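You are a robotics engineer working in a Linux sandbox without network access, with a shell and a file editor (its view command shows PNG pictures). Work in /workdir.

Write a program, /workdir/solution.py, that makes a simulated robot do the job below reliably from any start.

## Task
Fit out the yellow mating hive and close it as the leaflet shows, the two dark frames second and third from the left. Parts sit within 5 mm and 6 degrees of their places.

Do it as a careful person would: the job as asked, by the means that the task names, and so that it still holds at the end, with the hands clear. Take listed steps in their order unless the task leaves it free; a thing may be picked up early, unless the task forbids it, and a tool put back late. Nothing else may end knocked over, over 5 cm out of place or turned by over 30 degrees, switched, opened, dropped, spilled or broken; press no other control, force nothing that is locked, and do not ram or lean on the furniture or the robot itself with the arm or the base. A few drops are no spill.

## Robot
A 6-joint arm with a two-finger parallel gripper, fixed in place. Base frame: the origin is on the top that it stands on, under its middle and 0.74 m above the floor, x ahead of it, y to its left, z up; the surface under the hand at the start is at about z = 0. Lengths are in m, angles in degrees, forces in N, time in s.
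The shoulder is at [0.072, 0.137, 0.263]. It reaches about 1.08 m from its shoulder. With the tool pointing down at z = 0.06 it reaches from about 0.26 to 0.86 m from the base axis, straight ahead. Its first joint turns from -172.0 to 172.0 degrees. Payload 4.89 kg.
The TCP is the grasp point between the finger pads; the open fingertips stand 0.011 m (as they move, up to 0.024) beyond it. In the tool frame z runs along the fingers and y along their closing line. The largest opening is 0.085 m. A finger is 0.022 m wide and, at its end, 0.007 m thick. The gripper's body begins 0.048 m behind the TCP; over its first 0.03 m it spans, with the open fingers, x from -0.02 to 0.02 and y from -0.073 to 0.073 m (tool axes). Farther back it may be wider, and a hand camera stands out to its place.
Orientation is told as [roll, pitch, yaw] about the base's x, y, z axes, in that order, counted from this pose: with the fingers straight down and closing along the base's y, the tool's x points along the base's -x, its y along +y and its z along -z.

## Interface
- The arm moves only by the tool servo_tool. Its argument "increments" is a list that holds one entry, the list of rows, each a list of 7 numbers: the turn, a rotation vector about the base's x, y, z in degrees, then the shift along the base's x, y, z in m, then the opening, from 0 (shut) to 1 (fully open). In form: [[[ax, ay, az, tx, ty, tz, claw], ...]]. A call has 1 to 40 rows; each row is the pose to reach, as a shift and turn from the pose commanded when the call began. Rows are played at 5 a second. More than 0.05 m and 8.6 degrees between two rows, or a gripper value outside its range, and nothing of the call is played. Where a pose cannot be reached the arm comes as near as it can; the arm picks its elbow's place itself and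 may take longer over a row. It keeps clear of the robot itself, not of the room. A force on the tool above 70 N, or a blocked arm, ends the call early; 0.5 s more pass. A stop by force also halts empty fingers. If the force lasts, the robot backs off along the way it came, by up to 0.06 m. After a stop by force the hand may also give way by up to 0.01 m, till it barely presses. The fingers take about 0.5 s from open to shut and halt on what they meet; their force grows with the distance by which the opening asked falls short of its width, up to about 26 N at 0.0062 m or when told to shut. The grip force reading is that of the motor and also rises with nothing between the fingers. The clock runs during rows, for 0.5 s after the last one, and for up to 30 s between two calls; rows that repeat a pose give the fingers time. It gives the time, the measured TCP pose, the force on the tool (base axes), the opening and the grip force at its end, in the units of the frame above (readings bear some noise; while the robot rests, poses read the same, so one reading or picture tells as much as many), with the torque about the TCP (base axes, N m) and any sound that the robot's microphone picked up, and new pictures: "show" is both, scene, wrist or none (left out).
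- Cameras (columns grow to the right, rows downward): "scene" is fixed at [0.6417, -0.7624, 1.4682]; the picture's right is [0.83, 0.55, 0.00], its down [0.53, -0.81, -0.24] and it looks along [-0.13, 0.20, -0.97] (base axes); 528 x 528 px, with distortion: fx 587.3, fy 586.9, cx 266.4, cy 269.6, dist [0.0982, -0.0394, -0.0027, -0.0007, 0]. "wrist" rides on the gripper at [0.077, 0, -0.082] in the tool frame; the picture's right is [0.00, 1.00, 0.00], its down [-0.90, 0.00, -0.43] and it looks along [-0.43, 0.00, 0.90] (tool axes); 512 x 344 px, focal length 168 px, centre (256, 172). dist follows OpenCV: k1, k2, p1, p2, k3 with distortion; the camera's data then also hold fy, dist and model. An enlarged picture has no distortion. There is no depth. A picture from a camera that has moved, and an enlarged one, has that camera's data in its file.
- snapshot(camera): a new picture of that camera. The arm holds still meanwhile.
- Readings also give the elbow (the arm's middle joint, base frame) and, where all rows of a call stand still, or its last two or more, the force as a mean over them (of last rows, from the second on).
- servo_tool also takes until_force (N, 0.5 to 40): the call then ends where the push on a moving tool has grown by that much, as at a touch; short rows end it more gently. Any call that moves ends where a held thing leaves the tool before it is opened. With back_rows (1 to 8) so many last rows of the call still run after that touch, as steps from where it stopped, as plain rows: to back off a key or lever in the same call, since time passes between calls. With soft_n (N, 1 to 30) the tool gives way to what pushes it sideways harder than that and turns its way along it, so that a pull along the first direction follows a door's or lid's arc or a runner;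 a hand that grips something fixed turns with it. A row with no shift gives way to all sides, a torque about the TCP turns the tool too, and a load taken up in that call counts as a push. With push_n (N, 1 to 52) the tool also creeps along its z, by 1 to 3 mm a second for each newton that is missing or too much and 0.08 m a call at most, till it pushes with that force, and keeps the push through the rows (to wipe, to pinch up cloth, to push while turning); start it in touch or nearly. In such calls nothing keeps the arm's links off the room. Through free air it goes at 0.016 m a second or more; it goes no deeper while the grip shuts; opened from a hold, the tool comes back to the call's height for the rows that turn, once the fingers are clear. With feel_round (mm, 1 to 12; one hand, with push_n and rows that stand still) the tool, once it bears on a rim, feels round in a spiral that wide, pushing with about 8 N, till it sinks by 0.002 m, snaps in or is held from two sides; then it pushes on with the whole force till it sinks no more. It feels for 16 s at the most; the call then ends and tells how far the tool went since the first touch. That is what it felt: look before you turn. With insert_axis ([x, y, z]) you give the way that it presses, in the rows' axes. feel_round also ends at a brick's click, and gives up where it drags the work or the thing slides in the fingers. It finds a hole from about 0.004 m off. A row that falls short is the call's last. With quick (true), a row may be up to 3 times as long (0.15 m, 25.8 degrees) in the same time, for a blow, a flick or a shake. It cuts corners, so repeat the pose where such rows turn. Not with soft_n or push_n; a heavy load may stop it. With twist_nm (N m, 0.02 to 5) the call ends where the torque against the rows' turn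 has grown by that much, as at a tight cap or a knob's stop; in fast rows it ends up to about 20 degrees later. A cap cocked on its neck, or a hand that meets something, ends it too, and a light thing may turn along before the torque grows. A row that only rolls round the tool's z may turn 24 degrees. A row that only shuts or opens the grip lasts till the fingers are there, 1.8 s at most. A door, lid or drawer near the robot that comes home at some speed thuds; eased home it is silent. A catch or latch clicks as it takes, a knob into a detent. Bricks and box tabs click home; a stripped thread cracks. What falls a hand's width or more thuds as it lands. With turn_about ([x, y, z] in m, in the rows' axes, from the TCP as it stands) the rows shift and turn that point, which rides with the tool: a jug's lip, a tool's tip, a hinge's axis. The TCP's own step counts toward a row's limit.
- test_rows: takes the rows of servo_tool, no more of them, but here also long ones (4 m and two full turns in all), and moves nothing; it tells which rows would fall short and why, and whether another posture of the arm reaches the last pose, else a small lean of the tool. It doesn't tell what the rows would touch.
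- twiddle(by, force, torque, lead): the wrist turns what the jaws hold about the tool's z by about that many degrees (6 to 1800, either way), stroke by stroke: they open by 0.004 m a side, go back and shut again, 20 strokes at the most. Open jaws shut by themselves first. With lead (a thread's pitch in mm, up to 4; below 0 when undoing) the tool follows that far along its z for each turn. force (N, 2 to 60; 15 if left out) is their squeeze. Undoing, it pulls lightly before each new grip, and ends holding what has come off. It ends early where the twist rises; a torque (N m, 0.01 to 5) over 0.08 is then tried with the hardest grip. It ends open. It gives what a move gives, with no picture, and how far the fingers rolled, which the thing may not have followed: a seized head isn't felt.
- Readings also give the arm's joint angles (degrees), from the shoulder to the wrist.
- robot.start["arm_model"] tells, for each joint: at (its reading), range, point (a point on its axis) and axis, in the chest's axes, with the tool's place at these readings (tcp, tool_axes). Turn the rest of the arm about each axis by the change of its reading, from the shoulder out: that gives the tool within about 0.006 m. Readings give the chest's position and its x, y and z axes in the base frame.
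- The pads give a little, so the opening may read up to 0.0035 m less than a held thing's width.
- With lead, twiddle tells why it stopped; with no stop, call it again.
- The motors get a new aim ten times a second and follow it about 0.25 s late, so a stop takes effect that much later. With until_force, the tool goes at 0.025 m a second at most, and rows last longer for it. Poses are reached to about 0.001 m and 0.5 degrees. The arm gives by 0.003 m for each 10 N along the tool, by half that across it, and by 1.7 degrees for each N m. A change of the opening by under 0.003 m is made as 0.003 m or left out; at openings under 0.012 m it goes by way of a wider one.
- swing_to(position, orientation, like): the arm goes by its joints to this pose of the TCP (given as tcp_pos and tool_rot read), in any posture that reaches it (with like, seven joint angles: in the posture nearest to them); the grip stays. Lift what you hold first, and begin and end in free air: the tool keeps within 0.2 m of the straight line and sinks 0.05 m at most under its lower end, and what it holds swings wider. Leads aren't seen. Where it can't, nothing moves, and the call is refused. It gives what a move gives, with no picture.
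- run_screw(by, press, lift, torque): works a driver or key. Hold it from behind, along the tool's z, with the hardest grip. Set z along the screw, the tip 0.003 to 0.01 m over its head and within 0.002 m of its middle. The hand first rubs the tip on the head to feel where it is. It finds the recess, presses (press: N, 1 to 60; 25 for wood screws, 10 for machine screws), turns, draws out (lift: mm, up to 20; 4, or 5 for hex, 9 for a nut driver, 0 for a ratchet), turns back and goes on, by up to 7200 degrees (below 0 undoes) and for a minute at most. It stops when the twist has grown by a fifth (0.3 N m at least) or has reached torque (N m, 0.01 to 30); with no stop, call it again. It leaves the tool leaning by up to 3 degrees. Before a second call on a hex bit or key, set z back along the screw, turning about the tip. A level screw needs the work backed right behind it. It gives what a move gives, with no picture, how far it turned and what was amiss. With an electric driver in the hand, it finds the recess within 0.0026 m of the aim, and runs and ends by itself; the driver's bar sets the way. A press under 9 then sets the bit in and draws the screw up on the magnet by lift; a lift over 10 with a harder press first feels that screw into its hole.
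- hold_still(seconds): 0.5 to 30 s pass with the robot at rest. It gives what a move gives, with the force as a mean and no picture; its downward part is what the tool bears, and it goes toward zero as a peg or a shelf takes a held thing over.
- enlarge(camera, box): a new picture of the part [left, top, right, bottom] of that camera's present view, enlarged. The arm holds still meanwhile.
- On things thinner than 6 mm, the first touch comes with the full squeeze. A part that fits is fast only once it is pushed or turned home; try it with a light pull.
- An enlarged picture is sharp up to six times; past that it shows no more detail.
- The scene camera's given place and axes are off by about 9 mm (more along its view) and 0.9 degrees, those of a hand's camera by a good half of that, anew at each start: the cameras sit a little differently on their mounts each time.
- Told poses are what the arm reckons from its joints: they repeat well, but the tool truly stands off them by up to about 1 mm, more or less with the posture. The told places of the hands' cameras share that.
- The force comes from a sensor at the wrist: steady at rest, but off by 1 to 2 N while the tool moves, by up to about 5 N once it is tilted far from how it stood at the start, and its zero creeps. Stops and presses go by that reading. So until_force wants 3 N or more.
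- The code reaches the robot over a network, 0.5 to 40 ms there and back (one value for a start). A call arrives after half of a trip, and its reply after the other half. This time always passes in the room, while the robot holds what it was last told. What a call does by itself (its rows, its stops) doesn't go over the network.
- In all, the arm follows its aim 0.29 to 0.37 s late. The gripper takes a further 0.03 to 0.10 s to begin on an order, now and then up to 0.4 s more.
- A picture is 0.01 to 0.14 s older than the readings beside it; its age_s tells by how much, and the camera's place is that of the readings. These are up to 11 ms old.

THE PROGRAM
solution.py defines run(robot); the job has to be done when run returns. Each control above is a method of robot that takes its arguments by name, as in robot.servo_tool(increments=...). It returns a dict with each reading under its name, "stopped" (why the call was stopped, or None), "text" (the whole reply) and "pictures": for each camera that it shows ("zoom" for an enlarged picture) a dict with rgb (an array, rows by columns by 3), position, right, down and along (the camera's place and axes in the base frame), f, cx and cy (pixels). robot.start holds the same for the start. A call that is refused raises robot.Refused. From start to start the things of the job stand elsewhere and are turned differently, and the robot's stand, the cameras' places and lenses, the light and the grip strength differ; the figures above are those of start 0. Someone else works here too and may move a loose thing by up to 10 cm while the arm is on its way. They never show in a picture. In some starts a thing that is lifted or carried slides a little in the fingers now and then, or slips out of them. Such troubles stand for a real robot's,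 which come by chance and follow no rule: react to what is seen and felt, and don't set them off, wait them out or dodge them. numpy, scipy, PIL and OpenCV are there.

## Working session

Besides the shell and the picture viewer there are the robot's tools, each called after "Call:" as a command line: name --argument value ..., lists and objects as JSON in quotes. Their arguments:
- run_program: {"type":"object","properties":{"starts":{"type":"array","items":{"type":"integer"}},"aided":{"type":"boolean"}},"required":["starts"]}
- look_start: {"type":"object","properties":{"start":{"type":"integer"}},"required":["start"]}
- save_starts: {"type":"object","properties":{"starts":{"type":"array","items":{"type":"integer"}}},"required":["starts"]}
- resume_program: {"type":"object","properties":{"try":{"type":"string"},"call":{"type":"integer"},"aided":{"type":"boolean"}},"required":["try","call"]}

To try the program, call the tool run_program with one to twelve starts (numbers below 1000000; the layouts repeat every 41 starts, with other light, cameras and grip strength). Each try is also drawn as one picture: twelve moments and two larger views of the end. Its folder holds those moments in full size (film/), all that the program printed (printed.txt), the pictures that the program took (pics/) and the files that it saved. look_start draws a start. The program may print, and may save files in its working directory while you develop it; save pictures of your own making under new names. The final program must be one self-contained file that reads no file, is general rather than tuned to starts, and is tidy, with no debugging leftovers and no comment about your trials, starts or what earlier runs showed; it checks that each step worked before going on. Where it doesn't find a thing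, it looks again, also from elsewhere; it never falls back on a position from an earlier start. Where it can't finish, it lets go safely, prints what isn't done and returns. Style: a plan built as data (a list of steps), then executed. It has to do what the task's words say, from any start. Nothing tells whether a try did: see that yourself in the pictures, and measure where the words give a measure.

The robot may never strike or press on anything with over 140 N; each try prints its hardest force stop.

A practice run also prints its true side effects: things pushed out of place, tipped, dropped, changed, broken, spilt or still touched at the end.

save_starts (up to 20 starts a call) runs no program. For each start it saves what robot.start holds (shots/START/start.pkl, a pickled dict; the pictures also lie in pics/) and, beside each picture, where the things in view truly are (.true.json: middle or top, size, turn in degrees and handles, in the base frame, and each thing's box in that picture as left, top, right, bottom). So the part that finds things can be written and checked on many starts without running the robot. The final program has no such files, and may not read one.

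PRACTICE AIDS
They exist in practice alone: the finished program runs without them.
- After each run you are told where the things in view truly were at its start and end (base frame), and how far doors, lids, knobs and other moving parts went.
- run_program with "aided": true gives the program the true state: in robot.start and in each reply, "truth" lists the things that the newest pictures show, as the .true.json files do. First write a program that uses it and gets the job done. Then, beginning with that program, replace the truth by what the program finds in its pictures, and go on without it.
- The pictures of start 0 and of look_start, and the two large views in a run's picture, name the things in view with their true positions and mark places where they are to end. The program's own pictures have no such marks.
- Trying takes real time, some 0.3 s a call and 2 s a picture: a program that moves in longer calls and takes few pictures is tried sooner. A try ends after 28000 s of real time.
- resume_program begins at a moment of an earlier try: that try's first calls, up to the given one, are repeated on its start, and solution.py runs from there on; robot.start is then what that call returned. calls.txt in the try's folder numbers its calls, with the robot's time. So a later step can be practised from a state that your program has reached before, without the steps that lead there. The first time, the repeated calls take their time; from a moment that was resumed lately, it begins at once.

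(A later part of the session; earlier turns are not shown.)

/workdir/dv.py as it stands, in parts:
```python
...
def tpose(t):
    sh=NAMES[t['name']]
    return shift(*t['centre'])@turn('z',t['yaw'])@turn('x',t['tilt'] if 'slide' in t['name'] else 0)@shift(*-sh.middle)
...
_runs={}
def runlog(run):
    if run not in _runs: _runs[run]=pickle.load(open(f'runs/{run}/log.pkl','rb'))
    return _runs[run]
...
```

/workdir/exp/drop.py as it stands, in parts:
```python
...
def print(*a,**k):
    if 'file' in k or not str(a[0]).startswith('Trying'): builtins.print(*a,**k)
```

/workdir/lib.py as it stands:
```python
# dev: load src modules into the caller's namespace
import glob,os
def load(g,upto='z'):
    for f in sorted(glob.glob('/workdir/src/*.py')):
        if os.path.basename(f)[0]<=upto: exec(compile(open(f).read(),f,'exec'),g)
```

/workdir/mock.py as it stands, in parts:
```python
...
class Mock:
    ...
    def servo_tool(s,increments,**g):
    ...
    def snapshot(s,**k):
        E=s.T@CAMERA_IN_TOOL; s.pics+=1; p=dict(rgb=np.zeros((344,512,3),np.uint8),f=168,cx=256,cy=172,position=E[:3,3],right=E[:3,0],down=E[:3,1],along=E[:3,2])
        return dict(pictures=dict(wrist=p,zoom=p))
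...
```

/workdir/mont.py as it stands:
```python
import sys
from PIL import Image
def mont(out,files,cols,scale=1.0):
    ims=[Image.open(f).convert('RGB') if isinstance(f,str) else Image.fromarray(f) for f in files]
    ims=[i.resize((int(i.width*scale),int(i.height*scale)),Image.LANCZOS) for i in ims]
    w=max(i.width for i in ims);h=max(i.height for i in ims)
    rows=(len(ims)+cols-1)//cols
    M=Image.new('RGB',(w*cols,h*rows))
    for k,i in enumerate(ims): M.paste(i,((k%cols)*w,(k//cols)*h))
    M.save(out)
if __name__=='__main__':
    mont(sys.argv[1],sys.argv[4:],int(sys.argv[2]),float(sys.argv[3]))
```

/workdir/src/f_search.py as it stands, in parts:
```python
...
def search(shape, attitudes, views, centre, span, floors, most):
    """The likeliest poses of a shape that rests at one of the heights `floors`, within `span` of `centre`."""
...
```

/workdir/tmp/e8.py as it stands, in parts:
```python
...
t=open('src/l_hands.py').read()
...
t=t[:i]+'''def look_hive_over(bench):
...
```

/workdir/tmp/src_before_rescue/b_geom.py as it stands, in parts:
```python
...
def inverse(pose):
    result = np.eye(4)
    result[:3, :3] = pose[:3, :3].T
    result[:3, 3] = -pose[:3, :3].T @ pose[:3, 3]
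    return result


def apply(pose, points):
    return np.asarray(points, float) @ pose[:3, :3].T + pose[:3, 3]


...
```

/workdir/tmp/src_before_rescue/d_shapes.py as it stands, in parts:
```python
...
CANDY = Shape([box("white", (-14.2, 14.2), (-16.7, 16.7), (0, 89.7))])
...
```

```bash
cd /workdir; cat ev.sh lg.sh lgn.sh; N=14 bash ev.sh 023_start0 023_start17 023_start18 023_start22 2>&1 | cut -c1-200
```

```text
# ev.sh RUN...: the events of runs
for r in "$@"; do echo "== $r"; grep -E 'MOVED|TROUBLE|heard|leant|short|False|REST|left the|STOP [^s]|above 70|blocked' runs/$r/log.txt | sed -e 's/  */ /g' -e 's/STOP stopped in row \([0-9]*\): the force on the tool changed.*got/TOUCH\1/' -e 's/; the commanded pose is now the measured one//'| cut -c1-170 | head -${N:-14}; grep -E ' load ' runs/$r/log.txt | awk '{for(i=1;i<=NF;i++) if($i=="moved"){x=$(i+1);sub(/\[/,"",x);z=$(i+3);sub(/\]/,"",z); if(x*x+z*z>9) print}}' | sed 's/  */ /g' | cut -c1-170; done
# lg.sh RUN FROMSTEP TOSTEP : condensed log
awk -v a=$2 -v b=$3 '/ STEP /{s=$5} s>=a && s<=b' runs/$1/log.txt | grep -v -e '  pic ' -e ' > ' | grep -v -E 'servo [0-9]+ \[[^]]*\]  z [0-9.]+ F \[[^]]*\] w [0-9.]+ g 0 $' | sed -e 's/STOP stopped in row \([0-9]*\): the force on the tool changed.*got/TOUCH\1/' -e "s/{'until_force': \([0-9.]*\)}/u\1/" -e 's/  */ /g' | cut -c1-190
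lgn () 
{ 
    awk -v a=$2 -v b=$3 '$1>=a && $1<=b' runs/$1/log.txt | grep -v -e '  pic ' -e ' > ' | grep -v -E 'servo [0-9]+ \[[^]]*\]  z' | sed -e 's/STOP stopped in row \([0-9]*\): the force on the tool changed.*got/TOUCH\1/' -e "s/{'until_force': \([0-9.]*\)}/u\1/" -e 's/  */ /g' | cut -c1-170
}
== 023_start0
 21 64 190 MOVED leaflet [5 -2 0] yaw -12.0 -12.0 tilt 0 since 19
 54 138 279 servo 10 [-18 12 -0] z 332.3 F [1.6 0.1 -0.6] w 39.9 g 0 out of reach, approached as far as the arm can: row 6 (row 6: the arm would meet the robot's body; sh
 62 158 307 transfer entrance slide to hive REST cost 5.3 lean 6,60 width 50.0 open 74.0 rise 30 drop 0 grip [-0.0 12.5 48.6] 1s
 99 248 428 MOVED hive [0 6 0] yaw 0.0 0.0 tilt 0 since 95
 107 258 445 MOVED hive [0 7 0] yaw 0.0 -1.0 tilt 0 since 103
 115 267 463 MOVED hive [0 4 0] yaw -1.0 -1.0 tilt 0 since 111
 120 275 479 MOVED hive [0 8 0] yaw -1.0 -2.0 tilt 0 since 116
 128 284 497 MOVED hive [1 7 0] yaw -2.0 -2.0 tilt 0 since 124
 136 296 518 MOVED hive [0 7 0] yaw -2.0 -3.0 tilt 0 since 132
 147 312 550 TROUBLE the entrance slide would not go into its place
 150 323 565 MOVED hive [0 11 0] yaw -3.0 -4.0 tilt 0 since 145
 180 391 676 TROUBLE no way was found to take the entrance slide
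 198 456 772 TROUBLE no way was found to take the entrance slide
 217 522 890 TROUBLE no way was found to take the entrance slide
 92 238 411 load entrance slide [32, 33] q [0.43 0.68] moved [-4.4 -1.2 1.3] [-0.0 -8.3 0.0] err[-1.2 -3.4 -3.8] dyaw 0.0 tilt 8.3/0.0
== 023_start17
 17 27 156 recognise excluder [0, 1, 2, 3, 4, 5, 6, 7] False q [0.49 0.49 0.14 0.14] None 1s
 17 27 159 recognise excluder [0, 1, 2, 3, 4, 5, 6, 7] False q [0.48 0.50 0.31 0.29] None 3s
 31 90 224 MOVED leaflet [-46 78 0] yaw 36.0 44.0 tilt 0 since 21
 55 140 286 recognise pale frame [19, 20, 21] False q [0.96 1.84 1.72 1.56] None 1s
 55 140 287 recognise pale frame [19, 20, 21] False q [0.96 1.83 1.32 1.16] None 1s
 55 140 289 recognise dark frame [19, 20, 21] False q [0.54 0.83 0.29 0.28] None 1s
 55 140 290 recognise dark frame [19, 20, 21] False q [0.33 0.36 0.32 0.27] None 1s
 85 218 388 transfer entrance slide to hive REST cost 3.6 lean 53,0 width 4.8 open 18.8 rise 30 drop 0 grip [-20.0 -2.4 63.7] 1s
 160 404 628 sits_well candy block False q [1.08] off [6.4] 5.7 err[-0.3 1.9 -1.2] dyaw 0.7 tilt 4.4/0.0
 169 428 659 sits_well candy block False q [0.86] off [3.7] 4.5 err[1.6 -0.5 -1.6] dyaw 0.2 tilt 1.5/0.0
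 169 428 761 TROUBLE no way was found to take the candy block
 209 550 891 recognise feeder [80, 81, 82] False q [0.50 0.49 0.42 0.03] [626 -2 62] err[0.6 -0.7 -0.4] dyaw -0.2 tilt 0.1/0.0 0s
 388 984 1319 TROUBLE the hand met something on its way to the roof
 414 1038 1364 recognise hive [150, 151] False q [0.41] [596 -90 60] err[0.6 -0.2 0.5] dyaw -0.5 tilt 0.1/0.0 1s
== 023_start18
 17 27 157 recognise excluder [0, 1, 2, 3, 4, 5, 6, 7] False q [0.51 0.52 0.15 0.14] None 3s
 17 27 163 recognise excluder [0, 1, 2, 3, 4, 5, 6, 7] False q [0.52 0.52 0.48 0.30] None 6s
 31 93 232 MOVED leaflet [-8 114 0] yaw 56.0 44.0 tilt 0 since 21
 55 146 297 recognise pale frame [19, 20, 21] False q [1.33 1.84 1.66 1.46] None 1s
 55 146 299 recognise pale frame [19, 20, 21] False q [1.34 1.83 1.66 1.46] None 1s
 73 187 345 transfer entrance slide to hive REST cost 4.2 lean 23,29 width 50.0 open 58.0 rise 30 drop 0 grip [-0.0 4.7 59.3] 1s
 134 339 555 TROUBLE the candy block has moved
 186 468 712 MOVED hive [1 -4 0] yaw -85.0 -86.0 tilt 0 since 180
 186 468 712 MOVED feeder [0 -4 0] yaw -85.0 -85.0 tilt 0 since 180
 382 956 1263 MOVED leaflet [7 -112 0] yaw 44.0 56.0 tilt 0 since 372
== 023_start22
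 31 87 217 MOVED leaflet [-33 89 0] yaw 52.0 44.0 tilt 0 since 21
 68 176 328 servo 28 [-286 -382 -4] z 199.6 F [-0.7 -0.6 0.4] w 0.0 g 32 STOP stopped in row 14: the held thing left the tool heard: thud
 68 176 328 TROUBLE the arm was stopped on its way (stopped in row 14: the held thing left the tool)
 95 237 423 transfer entrance slide to hive REST cost 2.9 lean 34,29 width 50.0 open 64.0 rise 30 drop 0 grip [-0.0 4.7 59.3] 3s
 388 990 1315 MOVED leaflet [34 -91 0] yaw 44.0 52.0 tilt 0 since 377
 391 998 1319 MOVED leaflet [7 -1 0] yaw 52.0 53.0 tilt 0 since 388
```

```bash
cd /workdir && grep -v "   servo\|  pic" runs/023_start0/log.txt | sed -n '/STEP 3/,$p' | cut -c1-200 | head -70
```

```text
  56   141   289 STEP 3 put the entrance slide in its guides
  56   141   289  > locate entrance slide
  62   158   306  recognise entrance slide [22, 23, 24] True q [1.05 1.00 0.89 0.88] [860 -479 13] err[0.6 1.4 -0.5] dyaw -0.4 tilt 53.9/54.0 0s
  62   158   307  transfer entrance slide to hive REST cost 5.3 lean 6,60 width 50.0 open 74.0 rise 30 drop 0 grip [-0.0 12.5 48.6] 1s
  62   158   307  > take entrance slide
  66   171   319  recognise entrance slide [25] True q [1.25] [860 -479 13] err[1.3 1.0 -0.5] dyaw -0.5 tilt 53.9/54.0 0s
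  69   179   328  > set_down 
  69   179   328  > line_up 
  73   190   349  load entrance slide [26, 27] q [0.77 0.72] moved [-0.3 0.1 0.3] [0.0 -0.0 -0.1] err[0.1 0.5 0.2] dyaw -0.6 tilt 0.2/0.0
  73   190   349  recognise hive [26, 27] True q [1.30] [460 -329 60] err[0.4 1.2 1.3] dyaw -0.3 tilt 0.2/0.0 0s
  75   198   360  > let_go 
  77   203   365  > locate entrance slide
  83   213   378  recognise entrance slide [28, 29, 30] True q [0.91] [536 -366 96] err[1.3 0.3 -0.9] dyaw 0.1 tilt 0.5/0.0 0s
  83   213   378  transfer entrance slide to hive final cost 2.4 lean 19,20 width 15.0 open 29.0 rise 110 drop 0 grip [0.0 -24.4 60.6] 0s
  83   213   378  > take entrance slide
  85   216   382  recognise entrance slide [31] True q [1.03] [537 -366 96] err[2.0 0.1 -0.7] dyaw -0.3 tilt 0.5/0.0 0s
  88   228   395  > set_down 
  88   228   395  > line_up 
  92   238   411  load entrance slide [32, 33] q [0.43 0.68] moved [-4.4 -1.2 1.3] [-0.0 -8.3 0.0] err[-1.2 -3.4 -3.8] dyaw 0.0 tilt 8.3/0.0
  92   238   411  recognise hive [32, 33] True q [1.39] [460 -329 61] err[0.3 1.0 1.5] dyaw 0.1 tilt 0.3/0.0 0s
  95   240   416  load entrance slide [34, 35] q [0.64 0.62] moved [0.0 0.2 0.0] [-0.0 -0.0 0.0] err[-1.6 -2.5 -4.1] dyaw -0.0 tilt 0.6/9.0
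  95   240   416  recognise hive [34, 35] True q [1.00] [461 -329 61] err[0.9 1.0 1.6] dyaw 0.0 tilt 0.2/0.0 0s
  97   246   425  > line_up 
  99   248   428  MOVED hive [0 6 0] yaw 0.0 0.0 tilt 0 since 95
 100   248   429  load entrance slide [36, 37] q [0.66 0.64] moved [0.1 -0.2 0.0] [-0.0 -0.0 0.0] err[-1.3 -2.7 -3.4] dyaw -0.1 tilt 0.4/9.0
 100   248   430  recognise hive [36, 37] True q [1.01] [461 -323 61] err[0.7 1.0 1.7] dyaw -0.4 tilt 0.2/0.0 0s
 103   250   434  load entrance slide [38, 39] q [0.67 0.64] moved [0.0 0.2 0.2] [-0.0 -0.0 0.0] err[-1.0 -2.6 -3.6] dyaw -0.1 tilt 0.3/9.0
 103   250   434  recognise hive [38, 39] True q [1.02] [461 -323 61] err[0.7 1.2 1.7] dyaw -0.4 tilt 0.2/0.0 0s
 105   256   443  > line_up 
 107   258   445  MOVED hive [0 7 0] yaw 0.0 -1.0 tilt 0 since 103
 108   258   446  load entrance slide [40, 41] q [0.68 0.64] moved [0.1 -0.1 -0.1] [-0.0 -0.0 0.0] err[-1.2 -3.0 -3.8] dyaw 0.3 tilt 0.4/9.0
 108   258   447  recognise hive [40, 41] True q [1.09] [461 -316 61] err[0.5 0.5 1.7] dyaw 0.1 tilt 0.3/0.0 0s
 111   260   451  load entrance slide [42, 43] q [0.66 0.63] moved [0.0 0.1 -0.1] [-0.0 -0.0 0.0] err[-0.7 -2.5 -3.6] dyaw 0.4 tilt 0.3/8.0
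 111   260   451  recognise hive [42, 43] True q [0.97] [461 -316 61] err[0.6 0.6 1.8] dyaw 0.1 tilt 0.3/0.0 0s
 113   266   460  > line_up 
 115   267   463  MOVED hive [0 4 0] yaw -1.0 -1.0 tilt 0 since 111
 116   267   463  load entrance slide [44, 45] q [0.63 0.63] moved [0.0 0.1 -0.0] [0.0 -0.0 0.0] err[-0.8 -2.9 -4.0] dyaw 0.1 tilt 0.3/9.0
 116   267   464  recognise hive [44, 45] True q [1.01] [461 -312 61] err[0.7 1.2 1.7] dyaw -0.4 tilt 0.3/0.0 0s
 118   273   477  > line_up 
 120   275   479  MOVED hive [0 8 0] yaw -1.0 -2.0 tilt 0 since 116
 121   275   480  load entrance slide [46, 47] q [0.68 0.64] moved [-0.1 -0.0 -0.0] [-0.0 -0.0 0.0] err[-1.1 -2.7 -4.3] dyaw -0.4 tilt 0.3/9.0
 121   275   480  recognise hive [46, 47] True q [1.03] [461 -304 61] err[0.7 1.0 1.6] dyaw 0.1 tilt 0.3/0.0 0s
 124   277   485  load entrance slide [48, 49] q [0.67 0.63] moved [-0.3 0.1 -0.0] [-0.0 -0.0 0.0] err[-0.6 -2.9 -4.2] dyaw 0.2 tilt 0.6/8.0
 124   277   485  recognise hive [48, 49] True q [0.96] [461 -304 61] err[0.9 1.2 1.6] dyaw 0.1 tilt 0.3/0.0 0s
 126   283   495  > line_up 
 128   284   497  MOVED hive [1 7 0] yaw -2.0 -2.0 tilt 0 since 124
 129   284   498  load entrance slide [50, 51] q [0.63 0.62] moved [0.2 0.0 0.2] [0.0 -0.0 0.0] err[-0.9 -2.7 -3.6] dyaw 0.1 tilt 0.3/9.0
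 129   284   498  recognise hive [50, 51] True q [1.07] [461 -297 61] err[-0.1 1.2 1.7] dyaw -0.2 tilt 0.3/0.0 0s
 132   286   503  load entrance slide [52, 53] q [0.67 0.63] moved [0.1 -0.0 0.0] [-0.0 -0.0 0.0] err[-1.2 -3.0 -4.3] dyaw -0.4 tilt 0.7/8.0
 132   286   503  recognise hive [52, 53] True q [1.10] [461 -297 61] err[-0.1 1.3 1.7] dyaw -0.3 tilt 0.3/0.0 0s
 134   294   515  > line_up 
 136   296   518  MOVED hive [0 7 0] yaw -2.0 -3.0 tilt 0 since 132
 137   296   519  load entrance slide [54, 55] q [0.67 0.63] moved [-0.0 -0.1 -0.1] [-0.0 -0.0 0.0] err[-1.0 -3.3 -4.2] dyaw -0.2 tilt 0.2/9.0
 137   296   520  recognise hive [54, 55] True q [1.03] [461 -290 61] err[0.1 0.6 1.8] dyaw 0.3 tilt 0.3/0.0 0s
 140   298   525  load entrance slide [56, 57] q [0.68 0.63] moved [-0.0 -0.1 -0.2] [-0.0 0.0 0.0] err[-1.0 -2.7 -3.3] dyaw -0.1 tilt 0.6/8.0
 140   298   526  recognise hive [56, 57] True q [1.17 1.14] [461 -291 61] err[0.1 0.4 1.8] dyaw 0.3 tilt 0.3/0.0 1s
 142   304   536  > line_up 
 145   306   539  load entrance slide [58, 59] q [0.70 0.64] moved [0.1 0.2 0.3] [0.0 -0.0 0.0] err[-0.8 -3.1 -3.4] dyaw 0.4 tilt 0.6/8.0
 145   306   540  recognise hive [58, 59] True q [1.01 1.01] [461 -288 61] err[0.3 1.0 1.8] dyaw -0.2 tilt 0.3/0.0 1s
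 147   312   550  TROUBLE the entrance slide would not go into its place
 147   312   550  > recover 
 147   312   550  > set_down 
 147   312   550  > line_up 
 150   323   565  MOVED hive [0 11 0] yaw -3.0 -4.0 tilt 0 since 145
 150   323   565  load entrance slide [60] q [0.63 0.51] moved [-0.5 -0.6 -0.8] [-0.0 0.0 -0.0] err[1.6 3.9 -3.9] dyaw -0.3 tilt 0.4/9.0
 153   335   580  > let_go 
 156   342   586  > look_hive_over 
 156   342   586  > locate hive
 162   352   597  recognise hive [61, 62, 63] True q [1.54] [462 -277 61] err[1.1 0.5 1.6] dyaw 0.1 tilt 0.2/0.0 1s
 168   363   608  recognise feeder [64, 65, 66] True q [1.15] [666 -348 55] err[1.1 0.4 -0.5] dyaw -0.1 tilt 0.3/0.0 0s
```

```bash
cd /workdir && cat vw.py; python vw.py 023_start0 32 32o 33 33o 34 34o; cat t29.py | head -30
```

```text
# vw.py RUN id id ... : contact sheet of logged pictures (id with 'o' suffix: overlay of believed poses)
from dv import *
ims=[]
for a in sys.argv[2:]:
    b,V=replay(sys.argv[1],[int(a.rstrip('o'))]); v=V[0]
    im=v.rgb.copy()
    if a.endswith('o'):
        B=b.bodies()+([(b.load.shape,b.arm.pose@b.load_pose)] if b.load else []); im=cv2.resize(overlay(v,B,2),tuple(v.size),interpolation=cv2.INTER_AREA)
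    im=cv2.resize(im,(512,344)); cv2.putText(im,a,(4,16),0,0.55,(255,0,255),2); ims.append(im)
sheet(ims,3 if len(ims)!=4 else 2)
from dv import *
for run in sys.argv[1:]:
    L=runlog(run)[0]; tr=L[-1]['truth']; H=tpose(tr['hive'][0]); print(run)
    for n,ts in tr.items():
        for t in ts:
            p=apply(inverse(H),t['centre'])*1e3
            if abs(p[0])<140 and abs(p[1])<110 and n!='hive': print('  ',n,p.round(1),'yaw %.0f'%((t['yaw']-tr['hive'][0]['yaw']+90)%180-90),'tilt',t['tilt'],'n',t['n'])
```

```bash
cd /workdir && . ./lgn.sh; bash lg.sh 023_start17 6 7 | head -70
```

```text
 185 492 824 STEP 6 put a candy block in the feeder's back half
 189 501 832 recognise candy block [74, 75] True q [0.99 1.00] [805 237 52] err[0.4 -1.0 -1.3] dyaw -2.3 tilt 0.0/0.0 0s
 189 501 839 transfer candy block to feeder final cost 4.0 lean 0,0 width 28.4 open 52.4 rise 30 drop 6 grip [-0.0 0.0 104.8] 7s
 191 508 844 recognise candy block [76] True q [1.34] [806 236 52] err[0.8 -1.6 -1.4] dyaw -0.3 tilt 0.1/0.0 0s
 192 512 848 servo 19 [1 -1 -66] u4.0 z 111.2 F [0.3 -0.2 -0.1] w 52.4 g 0 
 193 514 850 servo 3 [0 0 0] z 111.4 F [-0.2 -0.6 0.9] w 28.9 g 34 
 194 516 854 servo 8 [0 0 30] u12 z 141.5 F [-0.1 -0.1 -1.3] w 28.9 g 35 
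 195 521 860 servo 23 [-203 -226 96] z 237.0 F [0.0 -0.2 -1.4] w 28.9 g 35 
 197 521 861 load candy block [77, 78] q [0.62 0.57] moved [-1.1 -0.1 0.4] [-0.4 -0.2 0.0] err[0.5 -1.8 -2.3] dyaw -0.1 tilt 0.3/1.0
 197 521 861 recognise hive [77, 78] True q [1.48] [595 -91 60] err[0.2 -1.7 1.3] dyaw -0.4 tilt 0.1/0.0 1s
 198 531 872 servo 40 [-0 1 -93] u4.0 z 144.7 F [-0.1 -0.3 -0.7] w 28.9 g 35 
 199 532 873 servo 5 [0 0 -9] u4.0 z 134.9 F [0.3 -0.2 -1.1] w 28.9 g 35 
 200 534 876 servo 7 [-0 -0 -6] u4.0 z 129.8 F [-0.1 -0.2 2.5] w 28.9 g 35 
 202 539 880 servo 14 [-0 0 65] u8 z 193.4 F [0.1 -0.3 -0.4] w 33.2 g 0 
 203 539 881 sits_well candy block True q [0.84] off [1.3] 0.1 err[-0.0 -0.9 -0.6] dyaw -0.2 tilt 0.0/0.0
 203 539 881 STEP 7 see that the feeder has kept its place
 209 550 891 recognise hive [80, 81, 82] True q [1.22] [596 -90 60] err[0.6 -0.9 1.4] dyaw -0.5 tilt 0.0/0.0 0s
 209 550 891 recognise feeder [80, 81, 82] False q [0.50 0.49 0.42 0.03] [626 -2 62] err[0.6 -0.7 -0.4] dyaw -0.2 tilt 0.1/0.0 0s
```

View /workdir/tmp/a.png

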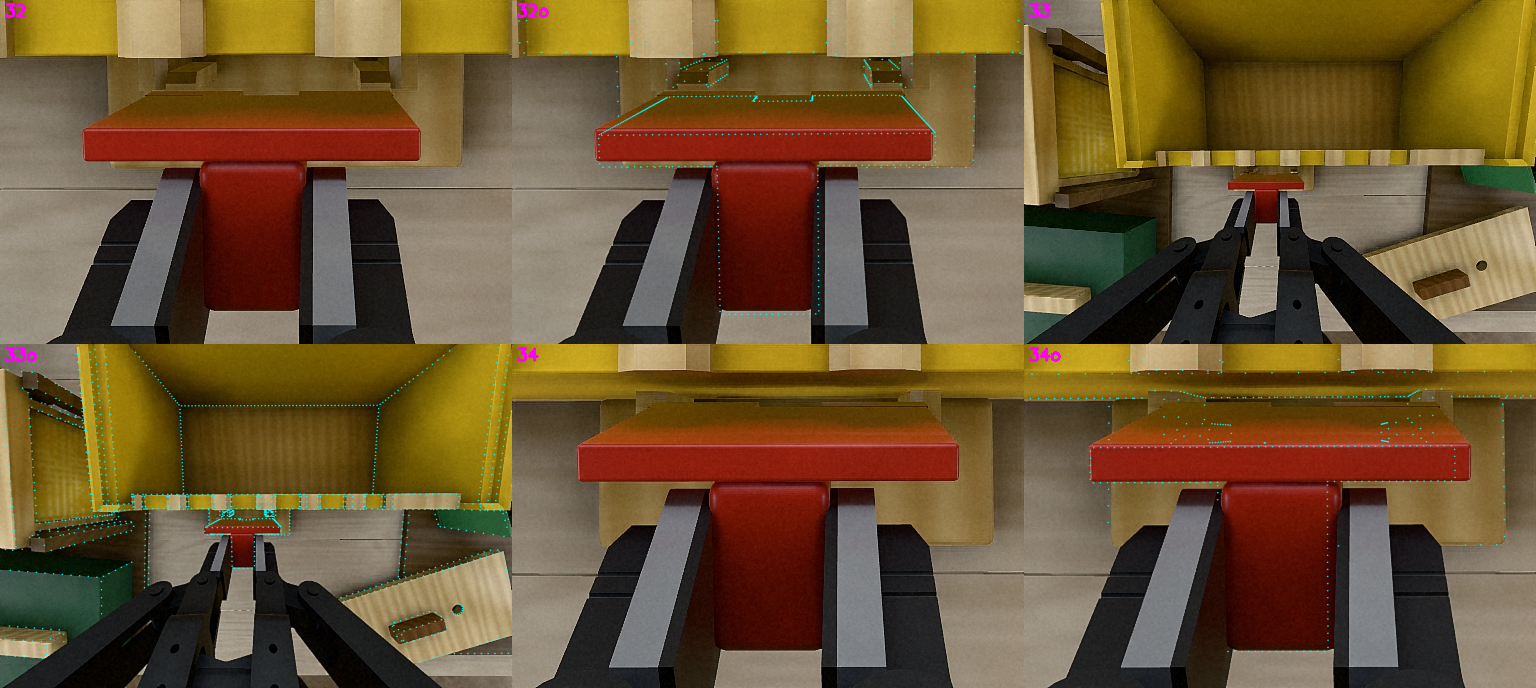

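```bash
cd /workdir && bash lg.sh 023_start17 5 5 | head -70; for r in runs/023_*; do grep -h -A8 'STEP 7' $r/log.txt | grep recognise | cut -c1-150; grep -h -A20 'STEP 7' $r/log.txt | grep 'recognise feeder' | cut -c1-150; done
```

```text
 136 336 543 STEP 5 put a candy block in the feeder's front half
 140 349 563 recognise candy block [53, 54] True q [0.50 1.02 1.00 1.00] [805 128 51] err[-0.2 -0.8 -1.8] dyaw 2.0 tilt 0.0/0.0 1s
 140 349 567 transfer candy block to feeder final cost 4.0 lean 0,0 width 28.4 open 52.4 rise 30 drop 6 grip [-0.0 0.0 104.8] 5s
 143 362 579 recognise candy block [55] True q [1.28] [806 128 51] err[0.9 -1.2 -1.8] dyaw 0.6 tilt 0.1/0.0 0s
 144 366 582 servo 18 [1 -1 -64] u4.0 z 111.8 F [-0.1 -0.3 -0.2] w 52.1 g 0 
 145 368 584 servo 3 [0 0 0] z 112.0 F [-0.4 -0.6 2.9] w 29.2 g 35 
 146 370 587 servo 8 [0 0 30] u12 z 141.4 F [-0.1 -0.3 -1.9] w 29.2 g 35 
 147 375 594 servo 23 [-158 -144 96] z 237.5 F [-0.1 -0.3 -1.5] w 28.9 g 35 
 149 375 595 load candy block [56, 57] q [0.71 0.75] moved [-1.1 -0.0 2.5] [-0.2 -0.2 0.0] err[0.8 -0.9 -0.9] dyaw 0.4 tilt 0.1/1.0
 149 375 596 recognise hive [56, 57] True q [1.64] [595 -91 60] err[0.0 -1.1 1.1] dyaw -0.5 tilt 0.1/0.0 0s
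 150 385 608 servo 40 [-0 1 -91] u4.0 z 145.8 F [-0.3 0.0 -1.1] w 28.9 g 35 
 151 386 610 servo 5 [0 0 -10] u4.0 z 135.8 F [-0.1 -0.1 -1.1] w 28.9 g 35 
 152 388 613 servo 6 [-0 -1 -5] u4.0 z 130.4 F [-0.1 -0.3 -0.9] w 28.9 g 34 
 154 393 616 servo 14 [0 -0 65] u8 z 195.6 F [-0.5 -0.5 -0.1] w 33.2 g 0 
 160 404 628 recognise hive [59, 60] True q [1.46] [595 -90 60] err[0.5 -0.6 0.9] dyaw -0.4 tilt 0.0/0.0 1s
 160 404 628 sits_well candy block False q [1.08] off [6.4] 5.7 err[-0.3 1.9 -1.2] dyaw 0.7 tilt 4.4/0.0
 164 411 643 recognise candy block [61, 62] True q [0.61 0.66 0.62 0.62] [645 -12 61] err[0.3 -0.5 -2.5] dyaw -0.7 tilt 0.0/0.0 9s
 169 428 659 recognise hive [64, 65] True q [1.22] [595 -90 60] err[0.2 -0.8 1.2] dyaw -0.4 tilt 0.0/0.0 1s
 169 428 659 sits_well candy block False q [0.86] off [3.7] 4.5 err[1.6 -0.5 -1.6] dyaw 0.2 tilt 1.5/0.0
 169 428 761 TROUBLE no way was found to take the candy block
 176 470 795 recognise hive [66, 67, 68] True q [1.43] [596 -90 61] err[0.5 -0.9 1.5] dyaw -0.3 tilt 0.1/0.0 1s
 176 470 795 recognise feeder [66, 67, 68] True q [0.88] [625 -2 62] err[0.2 -0.7 -0.2] dyaw -0.1 tilt 0.1/0.0 0s
 180 476 809 recognise candy block [69, 70] True q [0.79 0.78 0.78 0.62] [647 -11 62] err[2.4 0.6 -1.2] dyaw 1.2 tilt 2.7/0.0 8s
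 185 492 824 recognise hive [72, 73] True q [1.47] [596 -90 60] err[0.7 -1.2 1.2] dyaw -0.4 tilt 0.0/0.0 1s
 185 492 824 sits_well candy block True q [1.01] off [4.3] 4.5 err[2.2 0.7 -0.7] dyaw 0.3 tilt 0.0/0.0
 209   550   891  recognise feeder [80, 81, 82] False q [0.50 0.49 0.42 0.03] [626 -2 62] err[0.6 -0.7 -0.4] dyaw -0.2 tilt 0.1/0.0 0s
 192   479   724  recognise feeder [70, 71, 72] True q [0.63 0.55 0.54 0.54] [633 -195 61] err[1.4 0.5 -0.6] dyaw -0.6 tilt 0.0/0.0 1s
 136   345   580  recognise feeder [47, 48, 49] False q [0.45 0.39 0.39 0.06] [520 77 61] err[0.9 -0.8 -0.7] dyaw -0.4 tilt 0.1/0.0 0s
 135   335   553  recognise feeder [47, 48, 49] False q [0.46 0.42 0.40] [598 14 61] err[-0.5 -1.1 -0.6] dyaw -0.2 tilt 0.1/0.0 0s
 196   492   752  recognise feeder [69, 70, 71] True q [0.72 0.78 0.76 0.73] [700 -125 61] err[1.7 -0.6 -0.6] dyaw -0.2 tilt 0.0/0.0 1s
```

```bash
cd /workdir && cat > t39.py <<'EOF'
# candy: true pose in the hive frame just before release and after
from dv import *
for run in sorted(glob.glob('runs/02[013]_start*')):
    run=run[5:]
    try: L=runlog(run)[0]
    except Exception: continue
    out=[]
    for i,l in enumerate(L):
        S=l['state']
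        if S['load'] is not None and S['things'][S['load']][0]=='candy block' and i+1<len(L) and L[i+1]['state']['load'] is None:
            def rel(l,near):
                tr=l['truth']; H=tpose(tr['hive'][0])
                c=min(tr['candy block'],key=lambda t:(-t['n'],np.linalg.norm(np.subtract(t['centre'],near)[:2]))); p=apply(inverse(H),c['centre'])*1e3
                f=tr['feeder'][0]; q=apply(inverse(H),f['centre'])*1e3
                return '(%.1f %.1f z%.0f yaw %d t%d)'%(p[0]-91,abs(p[1])-26,p[2],(c['yaw']-tr['hive'][0]['yaw']+90)%180-90,c['tilt']),'f(%.1f %.1f %d)'%(q[0]-91,q[1],(f['yaw']-tr['hive'][0]['yaw']+90)%180-90)
            near=apply(S['tool']@S['load_pose'],CANDY.middle)
            out.append(rel(l,near)[0]+'->'+' '.join(rel(L[i+1],near)))
    print(run,*out,sep='\n   ')
    _runs.clear()
EOF
python t39.py; grep -h ' load ' runs/02[013]_start*/log.txt | awk '{print}' | python -c "
import sys,re
n=0
for l in sys.stdin:
    n+=1
    m=re.search(r'moved \[(.*?)\] \[(.*?)\]',l); r=[float(x) for x in m.group(2).split()]
    if max(map(abs,r))>2: print(' '.join(l.split())[:170])
print(n)"
```

```text
020_start0
   (0.3 -0.4 z178 yaw 0 t1)->(-0.7 -0.3 z63 yaw -1 t0) f(1.5 -1.6 0)
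   (-0.5 -0.6 z179 yaw 0 t1)->(0.5 -1.6 z63 yaw -1 t0) f(1.5 -1.6 0)
90 240 411 load entrance slide [32, 33] q [0.65 0.68] moved [-3.7 -0.2 0.1] [-0.2 -7.9 0.0] err[-0.6 -3.1 -2.4] dyaw 0.0 tilt 7.5/1.0
126 304 506 load entrance slide [48] q [0.51 0.85] moved [4.3 -0.7 -1.0] [-0.3 8.2 -0.1] err[1.9 0.1 -0.9] dyaw 0.3 tilt 8.0/8.0
68 174 337 load entrance slide [26, 27] q [0.72] moved [-0.6 -0.1 1.2] [0.2 -2.2 -0.1] err[0.4 -1.4 0.1] dyaw -0.2 tilt 2.3/2.0
207 499 688 load dark frame [72, 73] q [0.39] moved [3.6 0.1 0.9] [-0.2 3.7 -0.1] err[-0.3 1.9 -1.7] dyaw 0.6 tilt 3.7/0.0
217 516 712 load dark frame [76, 77] q [0.35 0.41] moved [-4.3 0.2 -0.3] [0.0 -4.5 -0.0] err[1.4 -1.7 -1.3] dyaw 0.6 tilt 4.5/4.0
220 519 717 load dark frame [78, 79] q [0.40] moved [3.0 0.0 -0.5] [-0.3 3.5 0.1] err[0.3 0.8 -1.2] dyaw 0.6 tilt 4.0/1.0
230 537 743 load dark frame [82, 83] q [0.36] moved [4.5 0.3 -0.8] [-0.6 4.1 0.1] err[-2.7 5.6 -1.3] dyaw 0.5 tilt 4.4/4.0
233 539 749 load dark frame [84, 85] q [0.29 0.41] moved [-8.2 -0.6 0.8] [0.8 -8.1 -0.1] err[1.2 -1.5 -1.5] dyaw 0.6 tilt 7.9/8.0
236 543 755 load dark frame [86, 87] q [0.38] moved [3.7 0.6 -0.3] [-0.3 3.9 0.0] err[-0.1 1.7 -1.1] dyaw 0.6 tilt 4.2/1.0
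249 571 792 load dark frame [91] q [0.40] moved [-2.3 -0.2 0.2] [0.3 -2.4 -0.1] err[1.4 -1.2 -2.5] dyaw -0.1 tilt 2.5/3.0
92 238 411 load entrance slide [32, 33] q [0.43 0.68] moved [-4.4 -1.2 1.3] [-0.0 -8.3 0.0] err[-1.2 -3.4 -3.8] dyaw 0.0 tilt 8.3/0.0
278Traceback (most recent call last):
  File "/workdir/t39.py", line 19, in <module>
    _runs.clear()
    ^^^^^
NameError: name '_runs' is not defined
```

```bash
cd /workdir && sed -i 's/    _runs.clear()/    import dv; dv._runs.clear()/' t39.py && python t39.py
```

```text
020_start0
   (0.3 -0.4 z178 yaw 0 t1)->(-0.7 -0.3 z63 yaw -1 t0) f(1.5 -1.6 0)
   (-0.5 -0.6 z179 yaw 0 t1)->(0.5 -1.6 z63 yaw -1 t0) f(1.5 -1.6 0)
020_start1
   (-1.3 1.4 z179 yaw 0 t1)->(-1.9 5.3 z63 yaw -2 t0) f(0.2 -2.3 0)
   (-1.4 -3.9 z179 yaw 0 t1)->(-1.2 -1.9 z63 yaw 0 t0) f(0.2 -2.3 0)
020_start18
020_start2
   (-2.3 0.6 z178 yaw -1 t0)->(-4.4 -1.8 z63 yaw 0 t0) f(-1.3 -1.5 -2)
   (-1.1 -2.0 z178 yaw -1 t0)->(-2.8 -1.0 z63 yaw -2 t0) f(-1.3 -1.5 -2)
020_start3
   (-2.2 0.3 z178 yaw 0 t2)->(-2.8 -1.9 z63 yaw 0 t0) f(-0.8 -0.9 -1)
   (-0.8 0.0 z178 yaw 0 t1)->(-3.8 -0.4 z63 yaw 0 t0) f(-1.2 0.7 0)
020_start5
   (-3.1 0.7 z179 yaw 0 t0)->(-0.9 -1.6 z63 yaw 6 t0) f(-0.7 -0.2 0)
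   (-3.6 -1.7 z178 yaw 0 t0)->(-4.1 -0.4 z63 yaw 2 t0) f(-2.4 -1.6 0)
021_start10
   (-1.6 -0.4 z178 yaw 0 t1)->(-1.5 3.8 z63 yaw 4 t0) f(-0.3 -2.2 0)
   (0.1 0.1 z179 yaw 0 t2)->(-4.1 -0.6 z63 yaw 2 t0) f(-1.3 -1.4 2)
021_start11
   (-1.4 -0.4 z178 yaw 0 t0)->(-2.1 -1.0 z63 yaw -1 t0) f(-0.3 0.4 0)
   (-4.2 0.2 z179 yaw -1 t1)->(-2.1 -0.7 z63 yaw 0 t0) f(-0.4 -1.0 0)
021_start4
   (-0.4 1.3 z179 yaw 0 t1)->(-3.2 -1.8 z63 yaw -3 t0) f(-0.2 0.0 0)
   (-1.3 -0.5 z179 yaw 0 t0)->(-0.4 -0.0 z63 yaw -2 t0) f(-0.2 0.0 -1)
021_start6
   (-0.8 -1.3 z180 yaw -1 t1)->(-2.1 0.2 z63 yaw 0 t0) f(0.8 -0.5 -1)
   (1.6 -0.3 z179 yaw -1 t0)->(-1.3 1.0 z63 yaw 0 t0) f(0.8 -0.5 -1)
021_start7
   (-0.5 1.3 z180 yaw 0 t1)->(0.2 0.6 z63 yaw 0 t0) f(0.9 -0.4 0)
   (-1.2 -0.3 z179 yaw 1 t1)->(-0.5 0.5 z63 yaw 0 t0) f(0.2 0.3 0)
021_start9
   (1.0 0.9 z177 yaw 1 t0)->(0.9 -2.3 z63 yaw -1 t0) f(-0.2 -0.7 1)
   (-1.2 0.5 z179 yaw 1 t0)->(-0.7 2.4 z63 yaw 1 t0) f(-0.2 -0.7 1)
023_start0
023_start17
   (-1.8 1.3 z176 yaw -1 t1)->(0.7 -2.4 z63 yaw -5 t0) f(0.2 -0.8 0)
   (-0.4 -1.7 z179 yaw 0 t1)->(0.5 -1.2 z63 yaw 0 t0) f(0.2 -0.8 0)
023_start18
   (-0.3 0.7 z179 yaw 0 t1)->(-3.4 1.5 z63 yaw -1 t0) f(-1.0 0.4 0)
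   (-3.8 -0.2 z179 yaw 0 t0)->(-3.5 2.2 z63 yaw 2 t0) f(-1.4 1.0 1)
023_start20
   (-1.9 -0.1 z180 yaw 0 t1)->(-0.5 -0.1 z63 yaw 0 t0) f(0.2 0.3 0)
   (-1.9 -1.0 z180 yaw -1 t0)->(-1.9 0.5 z63 yaw 0 t0) f(0.2 0.3 0)
023_start21
   (-1.4 -0.2 z178 yaw 0 t1)->(-1.4 -0.2 z63 yaw 0 t0) f(0.6 -0.3 0)
   (-1.4 -0.8 z178 yaw 0 t1)->(0.7 2.8 z63 yaw 0 t0) f(0.6 -0.3 0)
023_start22
   (-0.0 -0.4 z180 yaw 0 t0)->(-2.6 -3.0 z63 yaw -2 t0) f(-2.1 0.5 0)
   (-1.9 0.0 z180 yaw -1 t1)->(-2.1 1.0 z63 yaw 1 t0) f(-2.1 0.5 0)
```

```bash
cd /workdir && for r in runs/021_* runs/023_*; do echo $r; awk '/ STEP /{s=$5} s==5||s==6' $r/log.txt | grep -B1 -A2 'let_go' | grep servo | sed -e 's/  */ /g' -e 's/.*servo//' -e "s/{'until_force': [0-9.]*}//" -e 's/STOP.*/STOP/' | paste - - - | cut -c1-200; done
```

```text
runs/021_start10
 6 [-1 -0 -5]  z 130.0 F [-0.6 -0.3 4.3] w 28.8 g 25 	 3 [0 0 0] z 131.0 F [0.3 -0.2 -0.4] w 33.1 g 0 	 14 [0 -0 65]  z 194.4 F [-0.3 0.0 -1.0] w 33.6 g 0 
 6 [-1 0 -5]  z 129.8 F [1.1 -1.3 0.9] w 29.3 g 25 	 3 [0 0 0] z 128.8 F [0.2 -0.2 0.1] w 33.1 g 0 	 15 [-0 0 65]  z 194.5 F [0.2 -0.4 -1.0] w 33.6 g 0 
runs/021_start11
 7 [0 0 -6]  z 130.8 F [0.5 -1.0 -0.6] w 28.8 g 39 	 3 [0 0 0] z 131.0 F [0.5 -0.6 0.0] w 33.2 g 0 	 15 [-10 -10 63]  z 193.8 F [0.0 -0.9 -0.5] w 33.2 g 0 
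 7 [-1 -0 -6]  z 130.3 F [-0.5 0.0 2.2] w 28.8 g 38 	 3 [0 0 0] z 130.0 F [0.7 -1.1 2.7] w 33.2 g 1 	 14 [-1 1 65]  z 194.8 F [0.3 -0.3 -0.1] w 33.2 g 0 
runs/021_start4
 6 [0 -0 -6]  z 130.3 F [0.3 0.4 -0.2] w 29.1 g 41 	 3 [0 0 0] z 130.0 F [-0.2 0.8 2.2] w 33.2 g 0 	 14 [0 -1 65]  z 194.4 F [-0.2 0.2 -0.7] w 33.2 g 0 
 6 [-0 -0 -6]  z 131.4 F [0.0 1.0 -1.0] w 29.1 g 41 	 3 [0 0 0] z 131.4 F [0.2 0.4 -0.3] w 33.2 g 0 	 14 [0 -0 65]  z 196.3 F [-0.2 -0.4 -0.8] w 33.2 g 0 
runs/021_start6
 7 [0 -0 -6]  z 129.8 F [0.6 -1.0 0.3] w 28.8 g 25 	 3 [0 0 0] z 129.7 F [1.6 -0.4 0.2] w 33.3 g 0 	 15 [-0 0 65]  z 194.8 F [1.1 -1.2 -0.4] w 33.3 g 0 
 7 [-1 0 -6]  z 130.0 F [1.0 -0.9 -0.5] w 28.8 g 25 	 3 [0 0 0] z 130.0 F [1.1 -0.7 -0.2] w 33.3 g 0 	 14 [-0 -0 65]  z 194.6 F [1.0 -1.0 -1.1] w 33.3 g 0 
runs/021_start7
 7 [-0 0 -6]  z 130.9 F [-0.7 0.1 0.3] w 28.8 g 35 	 3 [0 0 0] z 130.8 F [-0.3 0.2 0.1] w 33.3 g 0 	 15 [-9 9 64]  z 194.8 F [-0.5 0.6 -0.5] w 33.3 g 0 
 6 [-1 -0 -6]  z 130.0 F [-0.8 0.1 0.1] w 28.8 g 35 	 3 [0 0 0] z 130.0 F [-0.6 0.1 0.6] w 33.3 g 0 	 15 [0 -0 65]  z 194.9 F [-0.2 0.2 -0.1] w 33.3 g 0 
runs/021_start9
 7 [0 0 -6]  z 130.3 F [0.0 -0.6 -0.1] w 29.1 g 32 	 3 [0 0 0] z 130.2 F [-0.1 -0.4 0.0] w 33.2 g 0 	 15 [0 0 65]  z 195.0 F [-0.3 0.1 -0.4] w 33.2 g 0 
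 6 [-0 0 -6]  z 131.4 F [-0.3 0.3 -0.4] w 28.8 g 32 	 3 [0 0 0] z 131.4 F [0.1 0.1 0.9] w 33.2 g 0 	 14 [0 0 65]  z 196.0 F [0.6 0.0 -0.4] w 33.2 g 0 
runs/023_start0
runs/023_start17
 6 [-0 -1 -5]  z 130.4 F [-0.1 -0.3 -0.9] w 28.9 g 34 	 3 [0 0 0] z 130.6 F [-0.6 -0.5 0.4] w 33.2 g 0 	 14 [0 -0 65]  z 195.6 F [-0.5 -0.5 -0.1] w 33.2 g 0 
 7 [-0 -0 -6]  z 129.8 F [-0.1 -0.2 2.5] w 28.9 g 35 	 3 [0 0 0] z 130.0 F [-0.7 -0.3 3.6] w 33.2 g 0 	 14 [-0 0 65]  z 193.4 F [0.1 -0.3 -0.4] w 33.2 g 0 
runs/023_start18
 7 [0 0 -6]  z 128.6 F [-0.2 -0.1 -0.1] w 29.2 g 43 	 3 [0 0 0] z 129.6 F [-0.1 0.4 3.1] w 33.2 g 0 	 14 [-0 -1 65]  z 193.5 F [0.1 0.4 0.1] w 33.2 g 0 
 6 [0 -0 -6]  z 129.4 F [0.3 1.1 1.0] w 29.2 g 43 	 3 [0 0 0] z 130.3 F [0.4 -0.8 3.4] w 33.2 g 1 	 14 [0 0 65]  z 194.2 F [0.4 0.4 0.0] w 33.2 g 0 
runs/023_start20
 6 [-0 1 -6]  z 129.9 F [0.6 1.3 0.3] w 29.1 g 27 STOP	 3 [0 0 0] z 129.9 F [-0.3 0.8 -0.4] w 33.3 g 0 	 15 [-0 0 65]  z 195.2 F [0.4 0.7 -0.3] w 33.3 g 0 
 7 [-0 -1 -6]  z 131.1 F [0.6 1.4 -1.4] w 28.8 g 26 	 3 [0 0 0] z 131.1 F [0.4 1.6 0.2] w 33.3 g 0 	 15 [-0 1 65]  z 195.7 F [0.7 0.9 -0.9] w 33.3 g 0 
runs/023_start21
 7 [0 -0 -6]  z 130.1 F [-0.4 0.1 1.5] w 28.8 g 36 	 3 [0 0 0] z 129.8 F [-0.2 0.6 2.6] w 33.3 g 0 	 15 [0 -0 65]  z 193.6 F [-0.1 0.0 -0.6] w 33.3 g 0 
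 6 [0 0 -6]  z 130.2 F [0.1 0.6 0.9] w 28.8 g 36 	 3 [0 0 0] z 129.9 F [0.1 0.7 0.7] w 33.3 g 0 	 15 [0 -0 65]  z 194.2 F [-0.1 0.1 -0.2] w 33.3 g 0 
runs/023_start22
 6 [-0 0 -6]  z 130.1 F [1.8 -0.5 2.1] w 29.2 g 39 	 3 [0 0 0] z 131.0 F [0.1 -0.6 1.0] w 33.2 g 0 	 14 [-0 -0 65]  z 194.2 F [0.0 -0.5 0.4] w 33.2 g 0 
 6 [-0 -0 -6]  z 130.4 F [0.4 0.2 -0.1] w 29.2 g 39 	 3 [0 0 0] z 130.4 F [0.7 -0.2 1.0] w 33.2 g 0 	 14 [0 0 65]  z 195.7 F [0.5 -0.4 -0.7] w 33.2 g 0 
```

```bash
cd /workdir && cat > exp/rel.py <<'EOF'
import numpy as np
SEQ=__SEQ__
def run(robot):
    def show(tag):
        r=robot.snapshot(camera='wrist'); T=r['truth']
        h=[t for t in T if t['name']=='mating hive body'][0]; a=np.radians(h['yaw']); R=np.array([[np.cos(a),np.sin(a),0],[-np.sin(a),np.cos(a),0],[0,0,1]])
        c=min([t for t in T if t['name']=='bee candy block'],key=lambda t:np.linalg.norm(np.subtract(t['centre'],r['tcp_pos'])[:2]))
        p=R@np.subtract(c['centre'],[*h['centre'][:2],0])*1e3
        print(tag,'(%.1f %.1f z%.0f yaw %d t%d)'%(p[0]-91,abs(p[1])-26,p[2],(c['yaw']-h['yaw']+90)%180-90,c['tilt']),'w%.1f'%(r['grip_width']*1e3),end=' | ')
    show('0')
    for dz,o in SEQ:
        n=max(3,int(abs(dz)/2))
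        robot.servo_tool(increments=[[[0,0,0,0,0,dz/1e3*(k+1)/n,o/85] for k in range(n)]]); show(str((dz,o)))
EOF
cat > rel.sh <<'EOF'
sed "s/__SEQ__/$1/" exp/rel.py > solution.py
EOF
bash rel.sh "[(0,32.9),(20,32.9)]"; grep -n "" runs/023_start17/calls.txt | sed -n 150,156p | cut -c1-150
```

```text
150:150 384.7 s servo_tool
151:151 386.4 s servo_tool
152:152 388.3 s servo_tool
153:153 389.8 s servo_tool
154:154 393.2 s servo_tool
155:155 393.2 s enlarge
156:156 398.3 s servo_tool
```

Call:
resume_program --try "023_start17" --call 152 --aided true

```text
start 17: the program crashed; ended at 388 s after 1 calls; force stops 0; side effects: nuc candy0 is still touched; picture: runs/024_start17/film.png
truly, at the start (base frame, m): mating hive body middle [0.595, -0.09, 0.059], turned 60.0 degrees; pale wax frame middle [0.22, -0.323, 0.06], turned 46.0 degrees; dark comb frame middle [0.345, -0.193, 0.06], turned 46.0 degrees; dark comb frame middle [0.251, -0.291, 0.06], turned 46.0 degrees; pale wax frame middle [0.314, -0.226, 0.06], turned 46.0 degrees; pale wax frame middle [0.376, -0.161, 0.06], turned 46.0 degrees; bee candy block middle [0.805, 0.129, 0.053], turned 141.0 degrees; bee candy block middle [0.805, 0.238, 0.053], turned 143.0 degrees; entrance slide middle [0.695, 0.201, 0.014], turned -86.0 degrees; hive feeder middle [0.651, 0.127, 0.056], turned -120.0 degrees; queen excluder middle [0.283, -0.258, 0.057], turned 46.0 degrees; crown board middle [0.879, 0.076, 0.019], turned 45.0 degrees; queen cage middle [0.777, 0.285, 0.037], turned 28.0 degrees; feed hole cork middle [0.753, 0.376, 0.011], turned -37.0 degrees; hive roof middle [0.424, -0.363, 0.039], turned 46.0 degrees; mating hive leaflet middle [0.312, 0.271, 0.133], turned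 36.0 degrees
truly, at the end (base frame, m): mating hive body middle [0.595, -0.09, 0.059], turned 60.0 degrees; pale wax frame middle [0.22, -0.323, 0.06], turned 46.0 degrees; dark comb frame middle [0.345, -0.193, 0.06], turned 46.0 degrees; dark comb frame middle [0.251, -0.291, 0.06], turned 46.0 degrees; pale wax frame middle [0.314, -0.226, 0.06], turned 46.0 degrees; pale wax frame middle [0.376, -0.161, 0.06], turned 46.0 degrees; bee candy block middle [0.647, -0.016, 0.069], turned 59.0 degrees; bee candy block middle [0.805, 0.238, 0.053], turned 143.0 degrees; entrance slide middle [0.628, -0.151, 0.039], turned 60.0 degrees; hive feeder middle [0.625, -0.002, 0.062], turned -121.0 degrees; queen excluder middle [0.283, -0.258, 0.057], turned 46.0 degrees; crown board middle [0.879, 0.076, 0.019], turned 45.0 degrees; queen cage middle [0.777, 0.285, 0.037], turned 28.0 degrees; feed hole cork middle [0.753, 0.376, 0.011], turned -37.0 degrees; hive roof middle [0.424, -0.363, 0.039], turned 46.0 degrees; feeder board middle [0.81, 0.145, 0.027], turned 45.0 degrees
Traceback (most recent call last):
  File "solution.py", line 10, in run
    show('0')
    ~~~~^^^^^
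  File "solution.py", line 7, in show
    c=min([t for t in T if t['name']=='bee candy block'],key=lambda t:np.linalg.norm(np.subtract(t['centre'],r['tcp_pos'])[:2]))
  File "solution.py", line 7, in <lambda>
    c=min([t for t in T if t['name']=='bee candy block'],key=lambda t:np.linalg.norm(np.subtract(t['centre'],r['tcp_pos'])[:2]))
                                                                                                             ~^^^^^^^^^^^
KeyError: 'tcp_pos'
```

```bash
cd /workdir && python - <<'EOF'
t=open('exp/rel.py').read()
t=t.replace("r['tcp_pos']","robot.start['tcp_pos']").replace(",'w%.1f'%(r['grip_width']*1e3)","")
t=t.replace("        robot.servo_tool(increments=[[[0,0,0,0,0,dz/1e3*(k+1)/n,o/85] for k in range(n)]]); show(str((dz,o)))","        r=robot.servo_tool(increments=[[[0,0,0,0,0,dz/1e3*(k+1)/n,o/85] for k in range(n)]]); show(str((dz,o))+' w%.1f g%.0f Fz%.1f'%(r['grip_width']*1e3,r['grasp_force'],r['ft_force'][2]))")
open('exp/rel.py','w').write(t)
EOF
bash rel.sh "[(0,32.9),(20,32.9)]"
```

```text
(no output)
```

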